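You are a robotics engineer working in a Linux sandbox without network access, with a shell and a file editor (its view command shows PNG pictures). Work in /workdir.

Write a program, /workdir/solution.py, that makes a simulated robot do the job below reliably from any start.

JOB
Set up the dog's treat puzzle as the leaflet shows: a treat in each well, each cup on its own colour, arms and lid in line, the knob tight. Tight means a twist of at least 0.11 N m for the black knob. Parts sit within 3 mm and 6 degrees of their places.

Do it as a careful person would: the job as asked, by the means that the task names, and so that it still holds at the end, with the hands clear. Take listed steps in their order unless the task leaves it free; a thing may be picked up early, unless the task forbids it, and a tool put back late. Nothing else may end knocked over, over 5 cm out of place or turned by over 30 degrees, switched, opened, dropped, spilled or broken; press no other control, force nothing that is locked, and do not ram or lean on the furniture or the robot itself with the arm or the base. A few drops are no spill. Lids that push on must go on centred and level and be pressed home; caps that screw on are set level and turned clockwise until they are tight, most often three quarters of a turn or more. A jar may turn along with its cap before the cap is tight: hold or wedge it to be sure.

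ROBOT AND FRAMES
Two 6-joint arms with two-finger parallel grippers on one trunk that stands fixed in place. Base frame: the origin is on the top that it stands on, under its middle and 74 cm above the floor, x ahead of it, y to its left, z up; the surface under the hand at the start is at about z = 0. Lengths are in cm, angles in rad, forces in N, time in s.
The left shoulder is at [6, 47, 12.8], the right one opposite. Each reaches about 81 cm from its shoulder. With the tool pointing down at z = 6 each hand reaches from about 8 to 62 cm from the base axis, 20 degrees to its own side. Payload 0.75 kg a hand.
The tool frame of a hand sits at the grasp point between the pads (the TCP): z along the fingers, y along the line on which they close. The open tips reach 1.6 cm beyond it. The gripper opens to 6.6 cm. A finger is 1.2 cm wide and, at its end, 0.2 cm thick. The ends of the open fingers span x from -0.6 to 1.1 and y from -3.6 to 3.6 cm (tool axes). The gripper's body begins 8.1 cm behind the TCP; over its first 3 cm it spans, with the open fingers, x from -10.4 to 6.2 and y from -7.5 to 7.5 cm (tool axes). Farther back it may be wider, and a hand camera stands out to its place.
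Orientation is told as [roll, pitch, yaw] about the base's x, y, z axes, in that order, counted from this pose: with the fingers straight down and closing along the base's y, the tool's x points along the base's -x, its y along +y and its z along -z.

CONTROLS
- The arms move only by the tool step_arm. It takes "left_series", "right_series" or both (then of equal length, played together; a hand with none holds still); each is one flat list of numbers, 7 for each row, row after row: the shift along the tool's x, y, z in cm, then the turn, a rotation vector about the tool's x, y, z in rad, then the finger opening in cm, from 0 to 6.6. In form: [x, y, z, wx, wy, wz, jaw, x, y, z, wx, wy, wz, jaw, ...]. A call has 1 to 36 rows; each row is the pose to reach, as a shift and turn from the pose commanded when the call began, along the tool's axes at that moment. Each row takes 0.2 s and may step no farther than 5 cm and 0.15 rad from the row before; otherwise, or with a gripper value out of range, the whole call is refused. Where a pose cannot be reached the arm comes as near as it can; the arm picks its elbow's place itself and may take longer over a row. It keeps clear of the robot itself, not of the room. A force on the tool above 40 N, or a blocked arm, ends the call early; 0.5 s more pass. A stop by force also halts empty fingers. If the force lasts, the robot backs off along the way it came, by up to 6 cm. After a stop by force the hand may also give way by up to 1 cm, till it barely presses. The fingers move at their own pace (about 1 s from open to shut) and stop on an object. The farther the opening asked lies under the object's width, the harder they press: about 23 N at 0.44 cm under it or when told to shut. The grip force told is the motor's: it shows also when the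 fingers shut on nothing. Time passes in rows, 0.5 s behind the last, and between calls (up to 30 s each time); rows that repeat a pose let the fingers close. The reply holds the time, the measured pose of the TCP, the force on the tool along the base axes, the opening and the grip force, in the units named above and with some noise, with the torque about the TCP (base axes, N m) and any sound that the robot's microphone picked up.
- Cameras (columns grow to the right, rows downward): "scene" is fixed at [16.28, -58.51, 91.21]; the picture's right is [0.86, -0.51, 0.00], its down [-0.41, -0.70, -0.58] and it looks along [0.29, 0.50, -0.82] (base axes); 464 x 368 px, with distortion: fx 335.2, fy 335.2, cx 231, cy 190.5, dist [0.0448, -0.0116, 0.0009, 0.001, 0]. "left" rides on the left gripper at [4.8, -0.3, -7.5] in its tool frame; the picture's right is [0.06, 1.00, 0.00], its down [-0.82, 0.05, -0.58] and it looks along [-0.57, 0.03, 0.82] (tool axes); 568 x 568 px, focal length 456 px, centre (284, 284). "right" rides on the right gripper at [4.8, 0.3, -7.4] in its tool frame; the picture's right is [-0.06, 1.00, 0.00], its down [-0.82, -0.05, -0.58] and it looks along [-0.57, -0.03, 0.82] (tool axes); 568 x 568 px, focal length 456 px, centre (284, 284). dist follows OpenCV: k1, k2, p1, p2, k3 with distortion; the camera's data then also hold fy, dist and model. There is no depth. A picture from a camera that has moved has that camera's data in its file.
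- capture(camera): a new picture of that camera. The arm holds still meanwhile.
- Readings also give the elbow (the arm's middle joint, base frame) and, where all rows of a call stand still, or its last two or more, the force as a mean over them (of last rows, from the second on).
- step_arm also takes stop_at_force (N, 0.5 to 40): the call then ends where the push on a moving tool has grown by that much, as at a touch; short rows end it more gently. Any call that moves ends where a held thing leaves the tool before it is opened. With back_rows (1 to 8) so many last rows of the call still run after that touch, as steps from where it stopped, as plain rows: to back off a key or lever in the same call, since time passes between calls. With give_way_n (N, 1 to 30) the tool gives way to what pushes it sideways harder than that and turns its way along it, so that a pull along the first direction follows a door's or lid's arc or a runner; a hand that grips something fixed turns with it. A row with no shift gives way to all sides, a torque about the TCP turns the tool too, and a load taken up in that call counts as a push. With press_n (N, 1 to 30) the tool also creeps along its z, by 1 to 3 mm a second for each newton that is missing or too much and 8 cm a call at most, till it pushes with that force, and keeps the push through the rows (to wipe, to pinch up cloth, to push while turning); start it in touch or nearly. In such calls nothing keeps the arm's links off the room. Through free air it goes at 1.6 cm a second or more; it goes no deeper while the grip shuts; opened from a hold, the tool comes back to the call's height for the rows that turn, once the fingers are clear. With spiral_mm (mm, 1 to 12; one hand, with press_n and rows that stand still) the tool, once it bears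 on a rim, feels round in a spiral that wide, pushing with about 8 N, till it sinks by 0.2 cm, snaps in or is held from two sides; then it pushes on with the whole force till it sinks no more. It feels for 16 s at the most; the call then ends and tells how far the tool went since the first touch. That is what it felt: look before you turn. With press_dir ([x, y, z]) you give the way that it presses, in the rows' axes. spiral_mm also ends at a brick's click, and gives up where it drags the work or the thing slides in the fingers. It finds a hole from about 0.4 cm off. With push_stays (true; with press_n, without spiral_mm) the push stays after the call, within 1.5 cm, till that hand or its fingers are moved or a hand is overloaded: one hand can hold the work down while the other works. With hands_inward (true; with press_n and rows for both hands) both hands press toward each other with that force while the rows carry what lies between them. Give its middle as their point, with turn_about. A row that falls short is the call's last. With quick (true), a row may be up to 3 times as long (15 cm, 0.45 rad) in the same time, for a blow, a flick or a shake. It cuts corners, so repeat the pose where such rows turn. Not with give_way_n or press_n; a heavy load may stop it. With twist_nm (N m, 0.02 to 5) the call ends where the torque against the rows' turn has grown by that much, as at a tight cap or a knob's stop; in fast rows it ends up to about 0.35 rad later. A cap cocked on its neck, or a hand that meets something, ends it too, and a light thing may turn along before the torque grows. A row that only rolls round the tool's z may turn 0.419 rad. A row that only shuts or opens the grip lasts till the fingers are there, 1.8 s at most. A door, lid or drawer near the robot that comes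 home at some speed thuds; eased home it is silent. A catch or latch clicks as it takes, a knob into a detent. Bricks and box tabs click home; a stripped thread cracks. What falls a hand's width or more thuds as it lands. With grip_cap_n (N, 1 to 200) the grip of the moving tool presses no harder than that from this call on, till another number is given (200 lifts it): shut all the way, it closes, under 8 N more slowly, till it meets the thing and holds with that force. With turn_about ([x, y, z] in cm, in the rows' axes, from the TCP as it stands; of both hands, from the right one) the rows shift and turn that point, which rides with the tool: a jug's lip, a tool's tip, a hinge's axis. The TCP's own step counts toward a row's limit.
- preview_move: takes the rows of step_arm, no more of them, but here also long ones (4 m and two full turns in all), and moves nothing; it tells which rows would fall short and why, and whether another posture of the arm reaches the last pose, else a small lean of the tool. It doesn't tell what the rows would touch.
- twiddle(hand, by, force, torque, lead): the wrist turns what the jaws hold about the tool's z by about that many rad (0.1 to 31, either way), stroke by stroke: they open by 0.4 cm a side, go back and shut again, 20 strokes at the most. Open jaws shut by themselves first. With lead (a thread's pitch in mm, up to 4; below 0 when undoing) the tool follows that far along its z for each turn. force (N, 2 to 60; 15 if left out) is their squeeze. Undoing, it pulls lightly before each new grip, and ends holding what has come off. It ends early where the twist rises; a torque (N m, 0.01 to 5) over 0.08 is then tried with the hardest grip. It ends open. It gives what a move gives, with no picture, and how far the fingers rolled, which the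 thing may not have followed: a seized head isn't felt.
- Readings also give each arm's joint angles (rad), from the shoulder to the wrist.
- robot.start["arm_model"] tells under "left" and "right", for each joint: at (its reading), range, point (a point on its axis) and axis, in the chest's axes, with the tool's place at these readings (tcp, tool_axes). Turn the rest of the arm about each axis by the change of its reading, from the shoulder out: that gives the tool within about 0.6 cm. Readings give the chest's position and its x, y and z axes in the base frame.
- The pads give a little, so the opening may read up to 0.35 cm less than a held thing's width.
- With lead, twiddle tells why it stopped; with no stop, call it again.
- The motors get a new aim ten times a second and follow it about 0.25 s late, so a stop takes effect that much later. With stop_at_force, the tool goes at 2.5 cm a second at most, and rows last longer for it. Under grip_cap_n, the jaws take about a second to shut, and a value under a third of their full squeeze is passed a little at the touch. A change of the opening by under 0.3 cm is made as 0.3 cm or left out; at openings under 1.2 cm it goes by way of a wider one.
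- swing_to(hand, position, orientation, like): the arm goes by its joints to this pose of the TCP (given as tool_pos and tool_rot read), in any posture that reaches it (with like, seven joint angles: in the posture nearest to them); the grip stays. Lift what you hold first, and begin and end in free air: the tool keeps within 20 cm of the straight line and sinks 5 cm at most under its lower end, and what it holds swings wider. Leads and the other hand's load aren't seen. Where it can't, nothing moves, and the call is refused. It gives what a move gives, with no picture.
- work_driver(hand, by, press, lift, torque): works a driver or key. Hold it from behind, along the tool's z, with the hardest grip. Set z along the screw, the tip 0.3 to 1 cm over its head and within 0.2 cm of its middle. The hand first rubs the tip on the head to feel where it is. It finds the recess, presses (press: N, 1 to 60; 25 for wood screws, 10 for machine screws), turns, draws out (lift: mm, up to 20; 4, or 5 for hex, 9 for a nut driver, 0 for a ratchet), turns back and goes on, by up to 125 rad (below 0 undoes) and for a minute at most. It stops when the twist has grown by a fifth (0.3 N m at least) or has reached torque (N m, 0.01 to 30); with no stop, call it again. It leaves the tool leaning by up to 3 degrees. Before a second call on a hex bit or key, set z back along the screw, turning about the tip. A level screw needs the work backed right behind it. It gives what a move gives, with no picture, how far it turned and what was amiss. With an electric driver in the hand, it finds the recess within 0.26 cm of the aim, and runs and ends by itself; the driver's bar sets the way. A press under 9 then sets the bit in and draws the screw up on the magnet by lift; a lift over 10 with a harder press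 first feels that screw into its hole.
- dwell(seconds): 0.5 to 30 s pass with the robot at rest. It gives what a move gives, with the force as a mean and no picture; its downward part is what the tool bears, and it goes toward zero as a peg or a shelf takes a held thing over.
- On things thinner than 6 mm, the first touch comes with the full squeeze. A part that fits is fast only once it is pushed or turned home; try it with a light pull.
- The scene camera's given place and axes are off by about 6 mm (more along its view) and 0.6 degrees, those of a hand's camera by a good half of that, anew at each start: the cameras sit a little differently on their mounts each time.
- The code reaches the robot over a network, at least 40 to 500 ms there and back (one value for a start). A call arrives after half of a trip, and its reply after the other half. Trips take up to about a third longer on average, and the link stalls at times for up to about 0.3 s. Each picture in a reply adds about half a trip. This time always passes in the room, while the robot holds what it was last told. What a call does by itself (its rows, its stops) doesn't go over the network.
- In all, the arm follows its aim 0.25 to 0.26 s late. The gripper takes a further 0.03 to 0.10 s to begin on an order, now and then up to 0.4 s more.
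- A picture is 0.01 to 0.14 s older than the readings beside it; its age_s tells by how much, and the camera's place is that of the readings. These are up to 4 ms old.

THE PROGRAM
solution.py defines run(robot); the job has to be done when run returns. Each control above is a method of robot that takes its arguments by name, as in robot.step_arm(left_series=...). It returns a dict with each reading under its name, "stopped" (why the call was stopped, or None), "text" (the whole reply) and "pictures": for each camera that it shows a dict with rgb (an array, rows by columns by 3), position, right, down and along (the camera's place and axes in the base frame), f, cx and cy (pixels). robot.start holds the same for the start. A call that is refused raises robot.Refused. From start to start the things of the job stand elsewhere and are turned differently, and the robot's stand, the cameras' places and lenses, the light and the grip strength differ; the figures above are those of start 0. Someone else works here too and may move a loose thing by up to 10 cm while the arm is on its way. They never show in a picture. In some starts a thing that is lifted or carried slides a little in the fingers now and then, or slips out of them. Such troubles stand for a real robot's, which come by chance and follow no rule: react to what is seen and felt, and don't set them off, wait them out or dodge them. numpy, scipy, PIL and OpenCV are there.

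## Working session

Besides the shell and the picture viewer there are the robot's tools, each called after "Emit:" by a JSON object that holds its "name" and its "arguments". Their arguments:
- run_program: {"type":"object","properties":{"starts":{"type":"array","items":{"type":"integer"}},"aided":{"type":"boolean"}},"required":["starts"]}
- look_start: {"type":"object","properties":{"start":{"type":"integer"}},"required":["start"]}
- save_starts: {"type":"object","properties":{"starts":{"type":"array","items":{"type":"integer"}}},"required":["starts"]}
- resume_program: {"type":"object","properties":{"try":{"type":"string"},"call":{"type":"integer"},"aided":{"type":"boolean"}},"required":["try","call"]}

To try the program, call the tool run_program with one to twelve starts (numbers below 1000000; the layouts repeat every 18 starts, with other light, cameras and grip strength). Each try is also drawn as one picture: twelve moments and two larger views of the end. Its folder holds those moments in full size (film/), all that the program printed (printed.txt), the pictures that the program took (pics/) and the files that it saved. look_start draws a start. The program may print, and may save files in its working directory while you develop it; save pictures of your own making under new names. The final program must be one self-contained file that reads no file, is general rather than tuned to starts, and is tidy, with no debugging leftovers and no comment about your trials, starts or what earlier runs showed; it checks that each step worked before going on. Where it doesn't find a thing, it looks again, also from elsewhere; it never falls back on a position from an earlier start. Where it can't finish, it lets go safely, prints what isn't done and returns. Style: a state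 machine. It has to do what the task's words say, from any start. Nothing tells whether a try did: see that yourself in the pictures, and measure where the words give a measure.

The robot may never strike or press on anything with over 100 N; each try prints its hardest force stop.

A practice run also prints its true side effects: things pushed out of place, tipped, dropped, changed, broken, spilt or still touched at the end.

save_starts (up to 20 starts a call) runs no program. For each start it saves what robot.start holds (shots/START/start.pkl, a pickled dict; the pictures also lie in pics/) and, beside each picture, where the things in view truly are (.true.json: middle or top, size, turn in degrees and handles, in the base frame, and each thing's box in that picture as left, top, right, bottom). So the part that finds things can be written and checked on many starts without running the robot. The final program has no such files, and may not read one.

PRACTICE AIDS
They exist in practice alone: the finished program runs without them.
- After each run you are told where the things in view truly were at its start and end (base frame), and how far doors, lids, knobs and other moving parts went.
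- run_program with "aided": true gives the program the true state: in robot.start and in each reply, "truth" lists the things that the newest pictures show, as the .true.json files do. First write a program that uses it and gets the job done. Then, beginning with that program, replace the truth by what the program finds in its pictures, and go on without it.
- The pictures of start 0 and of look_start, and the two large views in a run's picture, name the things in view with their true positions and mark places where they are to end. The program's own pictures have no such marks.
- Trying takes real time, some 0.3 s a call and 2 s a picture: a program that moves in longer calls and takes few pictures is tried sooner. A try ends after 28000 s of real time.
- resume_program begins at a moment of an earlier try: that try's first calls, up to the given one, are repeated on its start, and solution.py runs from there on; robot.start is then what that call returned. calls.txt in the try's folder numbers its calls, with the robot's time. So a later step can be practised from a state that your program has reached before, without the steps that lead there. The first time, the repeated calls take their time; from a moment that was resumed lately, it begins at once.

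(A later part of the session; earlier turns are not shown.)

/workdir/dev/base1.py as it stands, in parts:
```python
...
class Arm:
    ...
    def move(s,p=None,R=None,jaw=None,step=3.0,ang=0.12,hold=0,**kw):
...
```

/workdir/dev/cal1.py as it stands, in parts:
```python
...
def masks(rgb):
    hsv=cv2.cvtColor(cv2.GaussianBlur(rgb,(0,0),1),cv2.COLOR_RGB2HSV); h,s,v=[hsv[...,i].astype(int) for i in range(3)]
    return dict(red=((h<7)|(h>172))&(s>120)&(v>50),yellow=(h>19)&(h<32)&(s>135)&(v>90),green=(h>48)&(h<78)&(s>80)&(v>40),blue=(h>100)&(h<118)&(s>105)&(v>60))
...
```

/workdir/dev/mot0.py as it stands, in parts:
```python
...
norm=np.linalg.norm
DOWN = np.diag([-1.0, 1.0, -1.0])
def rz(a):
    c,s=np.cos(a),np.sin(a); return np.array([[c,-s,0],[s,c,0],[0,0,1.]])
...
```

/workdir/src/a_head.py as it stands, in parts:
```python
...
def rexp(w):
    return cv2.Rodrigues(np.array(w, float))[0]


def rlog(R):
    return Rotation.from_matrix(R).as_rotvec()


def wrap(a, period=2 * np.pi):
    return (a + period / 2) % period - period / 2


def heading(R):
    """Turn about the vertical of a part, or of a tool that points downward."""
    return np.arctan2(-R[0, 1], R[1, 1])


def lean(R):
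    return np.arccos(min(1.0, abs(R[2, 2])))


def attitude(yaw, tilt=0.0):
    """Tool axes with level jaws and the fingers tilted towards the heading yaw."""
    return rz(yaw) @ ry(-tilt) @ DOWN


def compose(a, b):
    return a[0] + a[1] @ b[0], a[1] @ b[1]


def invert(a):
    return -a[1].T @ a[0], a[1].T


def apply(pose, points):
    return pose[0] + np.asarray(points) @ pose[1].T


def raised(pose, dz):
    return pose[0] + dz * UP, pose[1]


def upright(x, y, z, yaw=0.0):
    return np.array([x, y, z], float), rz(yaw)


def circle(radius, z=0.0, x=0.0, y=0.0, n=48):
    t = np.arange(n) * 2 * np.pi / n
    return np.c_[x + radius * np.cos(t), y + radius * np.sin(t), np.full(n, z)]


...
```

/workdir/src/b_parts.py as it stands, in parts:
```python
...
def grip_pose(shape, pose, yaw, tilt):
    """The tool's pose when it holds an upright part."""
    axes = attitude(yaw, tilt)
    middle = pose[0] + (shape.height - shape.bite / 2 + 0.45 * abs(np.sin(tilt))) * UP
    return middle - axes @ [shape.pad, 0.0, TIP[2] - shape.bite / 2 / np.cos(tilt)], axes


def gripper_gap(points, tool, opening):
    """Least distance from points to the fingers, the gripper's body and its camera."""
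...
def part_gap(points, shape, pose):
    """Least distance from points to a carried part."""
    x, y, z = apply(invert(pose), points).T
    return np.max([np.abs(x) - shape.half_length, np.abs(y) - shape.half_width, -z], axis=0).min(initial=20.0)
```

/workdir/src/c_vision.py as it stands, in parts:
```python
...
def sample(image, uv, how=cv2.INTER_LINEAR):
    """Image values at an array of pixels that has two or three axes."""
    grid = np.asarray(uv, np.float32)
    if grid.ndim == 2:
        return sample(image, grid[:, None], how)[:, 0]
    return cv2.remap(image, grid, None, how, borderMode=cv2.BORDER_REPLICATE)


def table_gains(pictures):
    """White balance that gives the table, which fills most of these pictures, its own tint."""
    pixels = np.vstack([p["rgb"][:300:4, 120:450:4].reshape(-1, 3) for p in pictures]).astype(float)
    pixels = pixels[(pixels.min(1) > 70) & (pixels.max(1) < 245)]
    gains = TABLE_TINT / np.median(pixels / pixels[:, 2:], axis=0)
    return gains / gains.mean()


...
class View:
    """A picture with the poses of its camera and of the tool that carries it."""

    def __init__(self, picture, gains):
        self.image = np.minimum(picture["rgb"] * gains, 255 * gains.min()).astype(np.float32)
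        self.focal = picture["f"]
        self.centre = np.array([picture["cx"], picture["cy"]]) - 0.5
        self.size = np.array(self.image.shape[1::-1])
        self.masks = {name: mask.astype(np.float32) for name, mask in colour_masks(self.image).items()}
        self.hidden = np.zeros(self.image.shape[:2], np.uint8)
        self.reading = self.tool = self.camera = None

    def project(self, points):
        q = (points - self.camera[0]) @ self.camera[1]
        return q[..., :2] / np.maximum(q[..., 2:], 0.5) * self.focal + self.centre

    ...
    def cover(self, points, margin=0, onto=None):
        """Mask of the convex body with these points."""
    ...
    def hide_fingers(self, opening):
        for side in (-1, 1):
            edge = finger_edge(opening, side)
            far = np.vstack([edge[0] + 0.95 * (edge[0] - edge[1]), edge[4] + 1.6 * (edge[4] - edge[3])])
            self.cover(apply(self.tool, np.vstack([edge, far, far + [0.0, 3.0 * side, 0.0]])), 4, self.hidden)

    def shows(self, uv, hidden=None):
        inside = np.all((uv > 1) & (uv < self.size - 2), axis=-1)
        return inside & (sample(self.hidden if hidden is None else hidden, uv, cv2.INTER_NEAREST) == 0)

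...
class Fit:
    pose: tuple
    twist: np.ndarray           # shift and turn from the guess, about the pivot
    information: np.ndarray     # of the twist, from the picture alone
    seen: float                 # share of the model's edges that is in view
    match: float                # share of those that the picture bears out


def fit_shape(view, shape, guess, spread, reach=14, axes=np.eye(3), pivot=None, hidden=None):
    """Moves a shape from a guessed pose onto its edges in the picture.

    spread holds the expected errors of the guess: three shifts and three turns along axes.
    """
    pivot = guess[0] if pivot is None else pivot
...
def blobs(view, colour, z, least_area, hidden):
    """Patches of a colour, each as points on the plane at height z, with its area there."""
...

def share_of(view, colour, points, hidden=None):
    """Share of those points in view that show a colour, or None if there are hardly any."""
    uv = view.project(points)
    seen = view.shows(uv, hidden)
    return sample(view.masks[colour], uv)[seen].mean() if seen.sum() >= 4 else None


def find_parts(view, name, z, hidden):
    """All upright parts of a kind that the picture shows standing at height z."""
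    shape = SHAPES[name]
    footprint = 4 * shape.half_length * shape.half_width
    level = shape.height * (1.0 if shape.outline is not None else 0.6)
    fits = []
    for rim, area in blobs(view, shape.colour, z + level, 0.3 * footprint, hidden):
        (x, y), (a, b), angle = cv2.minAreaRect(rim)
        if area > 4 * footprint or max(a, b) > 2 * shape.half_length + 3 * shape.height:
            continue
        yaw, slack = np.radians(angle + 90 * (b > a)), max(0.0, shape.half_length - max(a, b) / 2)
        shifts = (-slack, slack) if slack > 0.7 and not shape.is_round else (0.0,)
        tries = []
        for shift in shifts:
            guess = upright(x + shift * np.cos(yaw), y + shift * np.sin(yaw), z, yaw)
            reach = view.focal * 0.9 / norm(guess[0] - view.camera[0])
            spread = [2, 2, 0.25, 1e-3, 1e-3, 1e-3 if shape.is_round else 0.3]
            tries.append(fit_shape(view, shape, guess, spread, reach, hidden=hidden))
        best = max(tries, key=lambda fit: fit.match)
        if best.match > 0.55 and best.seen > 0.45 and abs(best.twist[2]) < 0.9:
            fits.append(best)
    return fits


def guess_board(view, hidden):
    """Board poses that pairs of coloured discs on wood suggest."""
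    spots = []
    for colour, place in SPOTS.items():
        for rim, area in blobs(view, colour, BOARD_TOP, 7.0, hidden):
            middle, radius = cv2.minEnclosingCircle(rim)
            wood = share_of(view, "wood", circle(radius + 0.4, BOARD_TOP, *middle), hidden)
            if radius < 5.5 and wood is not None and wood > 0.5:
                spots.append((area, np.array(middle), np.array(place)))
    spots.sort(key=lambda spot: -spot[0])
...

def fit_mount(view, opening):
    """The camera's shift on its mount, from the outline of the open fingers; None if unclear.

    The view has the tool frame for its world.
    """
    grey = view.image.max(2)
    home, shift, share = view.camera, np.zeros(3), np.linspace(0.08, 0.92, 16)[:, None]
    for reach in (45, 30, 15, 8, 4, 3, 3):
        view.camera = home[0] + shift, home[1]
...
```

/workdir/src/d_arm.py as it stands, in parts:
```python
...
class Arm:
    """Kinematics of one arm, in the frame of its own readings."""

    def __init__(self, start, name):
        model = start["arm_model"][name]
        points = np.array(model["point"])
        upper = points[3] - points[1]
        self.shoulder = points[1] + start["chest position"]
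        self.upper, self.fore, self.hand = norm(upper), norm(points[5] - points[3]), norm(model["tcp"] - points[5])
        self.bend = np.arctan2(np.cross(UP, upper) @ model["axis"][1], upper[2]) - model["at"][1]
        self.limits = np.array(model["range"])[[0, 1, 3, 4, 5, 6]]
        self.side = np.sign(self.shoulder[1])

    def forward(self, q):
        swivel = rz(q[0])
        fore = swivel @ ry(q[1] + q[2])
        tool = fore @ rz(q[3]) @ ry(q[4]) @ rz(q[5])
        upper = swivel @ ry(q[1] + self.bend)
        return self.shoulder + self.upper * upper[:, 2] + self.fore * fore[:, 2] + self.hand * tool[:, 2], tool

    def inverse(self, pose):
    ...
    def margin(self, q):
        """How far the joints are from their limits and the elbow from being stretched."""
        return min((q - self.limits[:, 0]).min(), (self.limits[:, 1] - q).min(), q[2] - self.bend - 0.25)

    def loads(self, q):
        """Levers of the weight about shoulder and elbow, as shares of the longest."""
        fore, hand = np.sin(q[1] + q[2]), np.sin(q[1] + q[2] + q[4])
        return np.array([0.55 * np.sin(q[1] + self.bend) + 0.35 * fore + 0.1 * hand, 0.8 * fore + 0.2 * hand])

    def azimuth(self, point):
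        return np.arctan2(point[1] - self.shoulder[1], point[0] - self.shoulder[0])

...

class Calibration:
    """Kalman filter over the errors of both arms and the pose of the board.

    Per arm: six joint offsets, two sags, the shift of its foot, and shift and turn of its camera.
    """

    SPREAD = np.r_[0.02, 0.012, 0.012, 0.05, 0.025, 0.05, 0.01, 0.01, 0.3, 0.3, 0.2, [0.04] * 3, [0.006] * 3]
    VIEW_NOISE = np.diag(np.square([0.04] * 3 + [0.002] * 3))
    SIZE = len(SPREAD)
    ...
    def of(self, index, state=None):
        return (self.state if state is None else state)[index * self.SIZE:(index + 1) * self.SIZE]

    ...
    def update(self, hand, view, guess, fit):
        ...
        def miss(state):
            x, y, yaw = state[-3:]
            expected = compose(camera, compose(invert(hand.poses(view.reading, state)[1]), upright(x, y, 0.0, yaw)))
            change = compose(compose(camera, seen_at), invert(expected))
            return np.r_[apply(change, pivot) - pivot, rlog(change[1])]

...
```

```bash
cd /workdir && python3 - <<'E'
s=open('src/c_vision.py').read()
a=s.index('def share_of'); b=s.index('def fit_mount')
s=s[:a]+'''def share_of(view, colour, points, hidden=None):
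    """Share of those points in view that show a colour; 0 if there are hardly any."""
    uv = view.project(points)
    seen = view.shows(uv, hidden)
    return sample(view.masks[colour], uv)[seen].mean() if seen.sum() >= 4 else 0.0


def share_around(view, colour, shape, pose, hidden):
    """Share of a colour in a band round a thing."""
    body = apply(pose, shape.hull)
    width = max(2, round(0.5 * view.focal / norm(pose[0] - view.camera[0])))
    band = (view.cover(body, 2 * width) > view.cover(body, width)) & (hidden == 0)
    return view.masks[colour][band].mean() if band.any() else 0.0


def fit_standing(view, shape, guess, slack, hidden):
    """Fits an upright thing that is expected within slack of a pose."""
    reach = view.focal * min(slack, 0.9) / norm(guess[0] - view.camera[0])
    spread = [2 * slack, 2 * slack, 0.15, 1e-3, 1e-3, 1e-3 if shape.is_round else 0.3 * slack]
    return fit_shape(view, shape, guess, spread, reach, hidden=hidden)


def find_parts(view, name, z, hidden):
    """Fits of all upright parts of a kind that the picture shows standing at height z."""
    shape = SHAPES[name]
    footprint = 4 * shape.half_length * shape.half_width
    level = shape.height * (1.0 if shape.outline is not None else 0.6)
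    fits = []
    for rim, area in blobs(view, shape.colour, z + level, 0.3 * footprint, hidden):
        (x, y), (a, b), angle = cv2.minAreaRect(rim)
        if area > 4 * footprint or max(a, b) > 2 * shape.half_length + 3 * shape.height:
            continue
        yaw, unseen = np.radians(angle + 90 * (b > a)), shape.half_length - max(a, b) / 2
        shifts = (-unseen, 0.0, unseen) if unseen > 0.4 and not shape.is_round else (0.0,)
        guesses = [upright(x + shift * np.cos(yaw), y + shift * np.sin(yaw), z, yaw) for shift in shifts]
        best = max((fit_standing(view, shape, guess, 1.0, hidden) for guess in guesses), key=lambda fit: fit.match)
        if best.match > 0.6 and best.seen > 0.45 and abs(best.twist[2]) < 0.7:
            fits.append(best)
    return fits


def board_spots(view, hidden):
    """The coloured discs on wood: (area, middle, place on the board)."""
    for colour, place in SPOTS.items():
        for rim, area in blobs(view, colour, BOARD_TOP, 7.0, hidden):
            middle, radius = cv2.minEnclosingCircle(rim)
            if radius < 5.5 and share_of(view, "wood", circle(radius + 0.4, BOARD_TOP, *middle), hidden) > 0.45:
                yield area, np.array(middle), np.array(place)


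def guess_board(spots):
    """Board poses that pairs of discs suggest."""
    spots = sorted(spots, key=lambda spot: -spot[0])
    for i, (_, a, place_a) in enumerate(spots):
        for _, b, place_b in spots[:i]:
            apart, true_apart = complex(*(a - b)), complex(*(place_a - place_b))
            if abs(true_apart) > 0 and abs(abs(apart / true_apart) - 1) < 0.2:
                yaw = np.angle(apart / true_apart)
                yield upright(*((a + b) / 2 - rz(yaw)[:2, :2] @ (place_a + place_b) / 2), 0.0, yaw)


'''+s[b:]
s=s.replace('''    def __init__(self, picture, gains):
        self.image''','''    def __init__(self, picture, gains, reading, tool, camera):
        self.reading, self.tool, self.camera = reading, tool, camera
        self.image''').replace('''        self.reading = self.tool = self.camera = None
''','')
s=s.replace('''    match: float                # share of those that the picture bears out
''','''    match: float                # share of those that the picture bears out

    def slack(self, lever):
        """How far the picture leaves a thing open to slide or, at a lever, to turn on its plane."""
        scale = np.array([1.0, 1.0, 1 / lever])
        planar = self.information[np.ix_([0, 1, 5], [0, 1, 5])] * np.outer(scale, scale)
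        return max(np.linalg.eigvalsh(planar)[0], 1e-6) ** -0.5
''')
open('src/c_vision.py','w').write(s)

s=open('src/d_arm.py').read()
s=s.replace('''        return min((q - self.limits[:, 0]).min(), (self.limits[:, 1] - q).min(), q[2] - self.bend - 0.25)
''','''        return min((q - self.limits[:, 0]).min(), (self.limits[:, 1] - q).min(), q[2] - self.bend - self.LEAST_BEND)
''').replace('''    """Kinematics of one arm, in the frame of its own readings."""
''','''    """Kinematics of one arm, in the frame of its own readings."""

    LEAST_BEND = 0.24
''')
a=s.index('    def azimuth'); b=s.index('class Calibration')
s=s[:a]+'''    def friction(self, q):
        """Half the dead band of each joint, and how far its middle lies from the command."""
        radius = norm((self.forward(q)[0] - self.shoulder)[:2])
        band = np.array([6.0, np.interp(radius, [25, 52], [7.0, 12.0]), 6.5, 2.5, 2.0, 5.0])
        return band / 1000, np.array([0.0, np.interp(radius, [25, 60], [-1.0, -26.0]), 0.0, 0.0, 0.0, 0.0]) / 1000

    def azimuth(self, point):
        return np.arctan2(point[1] - self.shoulder[1], point[0] - self.shoulder[0])

    def to_polar(self, pose):
        """Azimuth and radius about the shoulder, height, heading from the azimuth, and lean."""
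        azimuth, yaw = self.azimuth(pose[0]), heading(pose[1])
        return np.r_[azimuth, norm((pose[0] - self.shoulder)[:2]), pose[0][2], wrap(yaw - azimuth),
                     rlog(rz(-yaw) @ pose[1] @ DOWN)]

    def from_polar(self, v):
        position = np.r_[self.shoulder[:2] + v[1] * np.array([np.cos(v[0]), np.sin(v[0])]), v[2]]
        return position, rz(v[0] + v[3]) @ rexp(v[4:]) @ DOWN

    def outlook(self, azimuth, radius, z, tilt):
        return self.from_polar(np.r_[azimuth, radius, z, 0.0, 0.0, -tilt, 0.0])

    def within_reach(self, pose):
        """The pose, drawn in towards the shoulder as far as the arm's length demands."""
        wrist = pose[0] - self.hand * pose[1][:, 2] - self.shoulder
        longest = (self.upper + self.fore) * np.cos(self.LEAST_BEND / 2)
        excess = norm(wrist[:2]) - np.sqrt(max(longest ** 2 - wrist[2] ** 2, 100.0))
        return pose[0] - max(excess, 0.0) * np.r_[wrist[:2], 0.0] / norm(wrist[:2]), pose[1]

    def path(self, waypoints, step=3.0):
        """Poses that swing round the shoulder through the waypoints and slow down at the end."""
        corners = [self.to_polar(pose) for pose in waypoints]
        points = corners[:1]
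        for a, b in zip(corners, corners[1:]):
            d = b - a
            rows = max(norm([d[0] * max(a[1], b[1]), d[1], d[2]]) / step, (abs(d[0] + d[3]) + norm(d[4:])) / 0.09)
            points += list(np.linspace(a, b, int(np.ceil(rows + 1e-6)) + 1)[1:])
        points.insert(-1, 0.3 * points[-2] + 0.7 * points[-1])
        return [self.within_reach(self.from_polar(v)) for v in points[1:]]


'''+s[b:]
s=s.replace('hand.poses(view.reading, state)[1]','hand.poses(view.reading, state)[1]')
open('src/d_arm.py','w').write(s)
E
cat > src/e_hand.py <<'E'
class Setback(Exception):
    """Something went wrong that another try may mend."""


class Hand:
    """An arm with its gripper and camera, moved by calibrated poses."""

    STICKY = np.array([5.0, 2.5, 3.0, 0.6, 0.6, 2.0]) / 1000    # smaller joint steps are left out

    def __init__(self, robot, index, name, calibration):
        self.robot, self.index, self.name, self.calibration = robot, index, name, calibration
        self.arm = Arm(robot.start, name)
        self.note(robot.start)
        self.mount = compose(invert(self.reading), self.camera_of(robot.start["pictures"][name]))
        self.mount_shift = np.zeros(3)
        self.gains = np.ones(3)
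        self.jaw = FULL_OPENING
        self.forget_command()

    # what the readings mean

    @staticmethod
    def camera_of(picture):
        u, _, v = np.linalg.svd(np.c_[picture["right"], picture["down"], picture["along"]])
        return np.array(picture["position"], float), u @ v

    def note(self, reply):
        axes = Rotation.from_euler("xyz", reply[self.name + "_tool_rot"]).as_matrix() @ DOWN
        self.reading = np.array(reply[self.name + "_tool_pos"], float), axes
        self.opening = reply[self.name + "_opening"]

    @property
    def joints(self):
        return self.arm.inverse(self.reading)

    @property
    def tool(self):
        return self.tool_at(self.joints)

    def offsets(self, q, errors):
        return errors[:6] + np.r_[0.0, errors[6:8] * self.arm.loads(q), 0.0, 0.0, 0.0]

    def tool_at(self, q, state=None):
        errors = self.calibration.of(self.index, state)
        position, axes = self.arm.forward(q + self.offsets(q, errors))
        return position + errors[8:11], axes

    def joints_for(self, pose):
        errors = self.calibration.of(self.index)
        q = self.arm.inverse((pose[0] - errors[8:11], pose[1]))
        return q - self.offsets(q, errors)

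    def poses(self, reading, state=None):
        """The poses of tool and camera that belong to a reading."""
        errors = self.calibration.of(self.index, state)
        tool = self.tool_at(self.arm.inverse(reading), state)
        mount = self.mount[0] + self.mount_shift + errors[11:14], rexp(errors[14:17]) @ self.mount[1]
        return tool, compose(tool, mount)

    def margin(self, pose):
        return self.arm.margin(self.joints_for(pose))

    # the camera

    def snap(self):
        picture = self.robot.capture(camera=self.name)["pictures"][self.name]
        self.reading = compose(self.camera_of(picture), invert(self.mount))
        return picture

    def view(self, picture):
        reading = compose(self.camera_of(picture), invert(self.mount))
        view = View(picture, self.gains, reading, *self.poses(reading))
        view.hide_fingers(self.opening)
        return view

    def look(self):
        return self.view(self.snap())

    def learn_camera(self, pictures):
        """Takes white balance and the camera's true place from pictures of the table with open fingers."""
        self.gains = table_gains(pictures)
        shifts = [fit_mount(View(picture, self.gains, None, None, self.mount), self.opening) for picture in pictures]
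        shifts = [shift for shift in shifts if shift is not None]
        if shifts:
            self.mount_shift = np.median(shifts, axis=0)
        return bool(shifts)

    # moving

    def forget_command(self):
        self.command = self.arm.forward(self.joints + self.arm.friction(self.joints)[1])
        self.bias = np.zeros(6)

    def row(self, pose):
        shift, turn = compose(invert(self.command), pose)
        return [float(value) for value in (*shift, *rlog(turn), self.jaw)]

    def send(self, commands, **options):
        series = [value for pose in commands for value in self.row(pose)]
        reply = self.robot.step_arm(**{self.name + "_series": series}, **options)
        self.note(reply)
        self.command = commands[-1]
        if reply["stopped"]:
            self.forget_command()
            raise Setback(f"the {self.name} hand was stopped: {reply['stopped']}")

    def follow(self, targets, touching=False):
        """Plays joint targets, leading each joint that has to move by its friction."""
        start, way, commands = self.joints, np.zeros(6), []
        last, aim = start.copy(), self.arm.inverse(self.command)
        for q in targets:
            moves = np.abs(q - last) > np.where(way * (q - last) > 0, 0.0, self.STICKY)
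            way[moves], last[moves] = np.sign(q - last)[moves], q[moves]
            band, sag = self.arm.friction(q)
            aim = np.where(way != 0, last + self.bias + sag + way * band, aim)
            commands.append(self.arm.forward(aim))
        self.send(commands)
        if not touching:
            lag = aim - self.joints - sag
            moved = way * (self.joints - start) > 0.002
            self.bias += 0.6 * moved * (lag - way * band - self.bias)
            self.bias = np.clip(self.bias, lag - 1.1 * band, lag + 1.1 * band)
            if np.abs(self.bias).max() > 0.04:
                self.forget_command()

    def travel(self, path):
        for i in range(0, len(path), 24):
            self.follow([self.joints_for(pose) for pose in path[i:i + 24]])

    def slide(self, pose, step=1.5):
        self.travel(self.arm.path([self.tool, pose], step))

    def nudge(self, pose, point, sticky=1.0, touching=False):
        """A short move. Joints of the arm that would hardly turn stay, and the wrist brings the point home."""
        start, q = self.joints, self.joints_for(pose)
        q[:3] = np.where(np.abs(q - start) > sticky * self.STICKY, q, start)[:3]

        def miss(joints):
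            tool = self.tool_at(joints)
            return np.r_[(apply(pose, point) - apply(tool, point))[:2], wrap(heading(pose[1]) - heading(tool[1]))]

        error = miss(q)
        slope = np.column_stack([(error - miss(q + 1e-4 * e)) / 1e-4 for e in np.eye(6)[3:]])
        q[3:] += np.linalg.solve(slope.T @ slope + 1e-3 * np.eye(3), slope.T @ error)
        rows = 1 + int(max(norm(pose[0] - self.tool[0]) / 0.5, np.abs(q - start).max() / 0.06))
        self.follow(np.linspace(start, q, min(rows, 24) + 1)[1:], touching)

    def settle(self, pose, point, tolerance=0.05, height=0.15):
        """Nudges until a point of the tool is where it would be at the pose; tells how far off it stays."""
        for sticky in (1.0, 1.0, 1.5, 2.0, 2.0, 2.0, None):
            miss = apply(pose, point) - apply(self.tool, point)
            turn = norm(rlog(pose[1].T @ self.tool[1]))
            if sticky is None or (norm(miss[:2]) < tolerance and abs(miss[2]) < height and turn < 0.025):
                return norm(miss[:2])
            self.nudge(pose, point, sticky if abs(miss[2]) < height else 1.0)

    def set_jaw(self, opening, **options):
        self.jaw = min(opening, FULL_OPENING)
        self.send([self.command] * 2, **options)

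    def can_reach(self, pose):
        """Asks the robot, which also keeps clear of its own body."""
        row = self.row(self.arm.forward(self.joints_for(pose)))
        return "every row is in reach" in self.robot.preview_move(**{self.name + "_series": row})


E
cat > src/f_scene.py <<'E'
# ---------------------------------------------------------------- the scene

@dataclass(eq=False)
class Part:
    name: str
    pose: tuple         # in the base frame while loose, in the tool's while held, in the board's once placed

    @property
    def shape(self):
        return SHAPES[self.name]


class Scene:
    """What is known of the table and of the things on it."""

    CELLS = np.stack(np.meshgrid(np.arange(8.0, 86.0), np.arange(-75.0, 76.0), [0.0], indexing="ij"), -1)[:, :, 0]
    ROBOT = np.vstack([circle(radius, z, x, y, 24) for x, y, radius, top in
                       ((0, 0, 5, 40), (4, 47, 7, 14), (4, -47, 7, 14)) for z in range(2, top, 3)])

    def __init__(self, calibration):
        self.calibration = calibration
        self.loose, self.placed, self.sightings = [], {}, []
        self.bare, self.pale, self.filled = np.zeros((3, *self.CELLS.shape[:2]))
        self.walls = self.ROBOT

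    @property
    def board(self):
        return self.calibration.board

    def on_board(self, but=None):
        return [(POST, self.board)] + [(part.shape, compose(self.board, part.pose))
                                       for part in self.placed.values() if part is not but]

    def lying(self, but=None):
        return [(part.shape, part.pose) for part in self.loose if part is not but]

    def obstacles(self, but=None):
        things = [(BOARD, self.board)] + self.on_board(but) + self.lying(but)
        return np.vstack([self.walls] + [apply(pose, shape.top) for shape, pose in things])

    @staticmethod
    def hidden(view, things, margin=3):
        mask = view.hidden.copy()
        for shape, pose in things:
            body = apply(pose, shape.hull)
            if ((body - view.camera[0]) @ view.camera[1][:, 2]).max() > 1.0:
                view.cover(body, margin, mask)
        return mask

    def seat(self, step):
        x, y, z = step.seat
        if step.carrier in self.placed:
            carrier = self.placed[step.carrier].pose
            x, y = carrier[0][:2] + rz(wrap(heading(carrier[1]), np.pi))[:2, :2] @ [x, y]
        return compose(self.board, upright(x, y, z))

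    def sight(self, view, name):
        """Fits of the loose parts of a kind in a picture."""
        hidden = self.hidden(view, [(BOARD, self.board)] + self.on_board(), 1)
        shape = SHAPES[name]
        for fit in find_parts(view, name, TRAY_TOP * (name == "treat"), hidden):
            table = share_around(view, "table", shape, fit.pose, hidden)
            if name == "treat":
                if share_around(view, "orange", shape, fit.pose, hidden) < 0.4:
                    yield fit
            elif table > 0.45:
                yield fit

    def take_stock(self, view, names):
        """Notes the parts in a picture; of several sightings of one part the best counts."""
        for name in names:
            for fit in self.sight(view, name):
                worth = fit.match * fit.seen / norm(fit.pose[0] - view.camera[0])
                self.sightings.append((worth, Part(name, fit.pose)))

    def adopt_sightings(self):
        found = []
        for _, part in sorted(self.sightings, key=lambda sighting: -sighting[0]):
            same = [other for other in found if other.name == part.name
                    and (part.name != "treat" or norm(other.pose[0] - part.pose[0]) < 2.2)]
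            if not same and norm(self.walls - part.pose[0], axis=1).min() > 2.0:
                found.append(part)
        names = {part.name for part in found}
        self.loose = [part for part in self.loose if part.name not in names] + found
        self.sightings = []

    def map_table(self, view):
        uv = view.project(self.CELLS)
        near = norm(self.CELLS - view.camera[0], axis=-1) < 75
        seen = near & view.shows(uv, self.hidden(view, [(BOARD, self.board)] + self.on_board() + self.lying()))
        self.filled += seen
        self.bare += seen * (sample(view.masks["table"], uv) > 0.5)
        self.pale += seen * (sample(view.masks["pale"], uv) > 0.5)

    def distance_to(self, points):
        gaps = self.CELLS[:, :, None, :2] - np.asarray(points)[:, :2]
        return norm(gaps, axis=-1).min(-1, initial=99.0)

    def tray_cells(self):
        """The cells round treats that lie close to at least two others."""
        treats = np.array([part.pose[0] for part in self.loose if part.name == "treat"]).reshape(-1, 3)
        near = (norm(treats[:, None] - treats, axis=-1) < 8.0).sum(1) > 2
        return self.distance_to(treats[near]) < 6.5

    def raise_walls(self):
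        """Pale things that hide the table, like leaflet, jar and wall, rise steeply from their near side."""
        covered = (self.bare < 0.3 * self.filled) & ~self.tray_cells()
        pale = ndimage.uniform_filter(1.0 * (covered & (self.pale > 0)), 5) > 0.3
        blocked = ndimage.binary_opening(ndimage.binary_closing(covered & pale, np.ones((5, 5))), np.ones((4, 4)))
        depth = np.zeros(blocked.shape)
        for i in range(1, len(depth)):
            depth[i] = np.where(blocked[i], depth[i - 1] + 1, np.where(self.filled[i] == 0, depth[i - 1], 0))
        cells, height = self.CELLS[depth > 0], np.minimum(2.0 + 3.0 * depth[depth > 0], 32.0)
        shell = (ndimage.binary_erosion(depth > 0) == 0)[depth > 0]
        columns = [cells[shell & (height > z)] + z * UP for z in range(1, 32, 3)]
        self.walls = np.vstack([self.ROBOT, (cells + height[:, None] * UP)[height < 32]] + columns)

    def room(self, but):
        """For each cell, how far the bare table reaches round it."""
        free = (self.bare > 0.5 * self.filled) & ~self.tray_cells()
        for shape, pose in [(BOARD, self.board)] + self.lying(but):
            free &= self.distance_to(apply(pose, shape.top)) > 1.2
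        return ndimage.distance_transform_edt(np.pad(free, 1))[1:-1, 1:-1]


# ---------------------------------------------------------------- planning

TILTS = (0.0, 0.12, 0.24, 0.36, 0.48, 0.6, -0.15, -0.3)
TRAVEL_HEIGHT = 18.0


@dataclass
class Stance:
    """How a hand stands at a part; the cost is infinite where it can't."""
    cost: float
    hand: Hand = None
    yaw: float = 0.0
    tilt: float = 0.0


NO_STANCE = Stance(np.inf)


def jaw_for(shape):
    return min(2 * shape.half_width + 1.3, FULL_OPENING)


def best_stance(hand, shape, pose, tilt, lift, obstacles, ruled_out=()):
    """The best heading at which a tilted hand holds a part at a pose and can lift it clear."""
    azimuth = hand.arm.azimuth(pose[0])
    yaws = azimuth + np.arange(24) * np.pi / 12 if shape.is_round else heading(pose[1]) + np.array([0.0, np.pi])
    obstacles = obstacles[norm((obstacles - pose[0])[:, :2], axis=1) < 26]
    best = NO_STANCE
    for yaw in sorted(yaws, key=lambda yaw: abs(wrap(yaw - azimuth))):
        cost = 0.25 * abs(wrap(yaw - azimuth))
        if cost > best.cost:
            break
        tool = grip_pose(shape, pose, yaw, tilt)
        if any(name == hand.name and norm(tool[0] - other[0]) < 2 and norm(rlog(tool[1].T @ other[1])) < 0.1
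               for name, other in ruled_out):
            continue
        margin = min(hand.margin(tool), hand.margin(raised(tool, lift)))
        gap = gripper_gap(obstacles, tool, jaw_for(shape)) if margin > 0.04 else 0.0
        cost += 4 * max(0.0, 0.2 - margin) + 0.5 * max(0.0, 2.2 - gap) ** 2
        if gap > 0.3 and cost < best.cost:
            best = Stance(cost, hand, yaw, tilt)
    return best


def best_move(picks, puts):
    """The cheapest pair of stances with the same hand and tilt, and its cost."""
    cost, pick, put = min(((pick.cost + put.cost + 2.5 * abs(pick.tilt), pick, put) for pick, put in zip(picks, puts)),
                          key=lambda move: move[0])
    return cost, pick, put


def route(hand, goal, obstacles, load=None):
    """A path to a pose that passes over the puzzle and, drawn in if need be, round tall things."""
    arm, start = hand.arm, hand.tool

    def gap(tool):
        free = gripper_gap(obstacles, tool, hand.opening)
        return min(free, part_gap(obstacles, load.shape, compose(tool, load.pose))) if load else free

    if norm((goal[0] - start[0])[:2]) < 2.0 and norm(rlog(goal[1].T @ start[1])) < 0.15:
        return arm.path([start, goal])
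    over = [raised(pose, max(0.0, TRAVEL_HEIGHT - pose[0][2])) for pose in (start, goal)]
    wanted, best = min(2.0, gap(start), gap(goal)) - 0.2, None
    for radius in (90, 48, 40, 30):
        inner = [arm.from_polar(np.minimum(arm.to_polar(pose), [9, radius, 99, 9, 9, 9, 9])) for pose in over]
        path = arm.path([start, over[0], *inner, over[1], goal])
        least = min(gap(pose) for pose in path)
        if best is None or least > best[0] + 0.1:
            best = least, path
        if least > wanted:
            break
    return best[1]


def viewpoint(hand, point, distance, turn=0.0, tilt=0.0):
    """A pose from which the hand's camera has a point above its fingers."""
    axes = attitude(hand.arm.azimuth(point) + turn, tilt)
    return hand.arm.within_reach((point - axes @ (hand.mount[0] + distance * np.array([-0.34, 0.0, 0.94])), axes))


E
sed -i 's/points += list(np.linspace(a, b, int(np.ceil(rows + 1e-6)) + 1)\[1:\])/points += list(np.linspace(a, b, int(np.ceil(rows - 1e-3)) + 1)[1:])/; s/        points.insert(-1, 0.3 \* points\[-2\] + 0.7 \* points\[-1\])/        points = points + corners[-1:] if len(points) == 1 else points\n        points.insert(-1, 0.3 * points[-2] + 0.7 * points[-1])/' src/d_arm.py; grep -n "points" src/d_arm.py | tail -7
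```

```text
75:        """Poses that swing round the shoulder through the waypoints and slow down at the end."""
76:        corners = [self.to_polar(pose) for pose in waypoints]
77:        points = corners[:1]
81:            points += list(np.linspace(a, b, int(np.ceil(rows - 1e-3)) + 1)[1:])
82:        points = points + corners[-1:] if len(points) == 1 else points
83:        points.insert(-1, 0.3 * points[-2] + 0.7 * points[-1])
84:        return [self.within_reach(self.from_polar(v)) for v in points[1:]]
```

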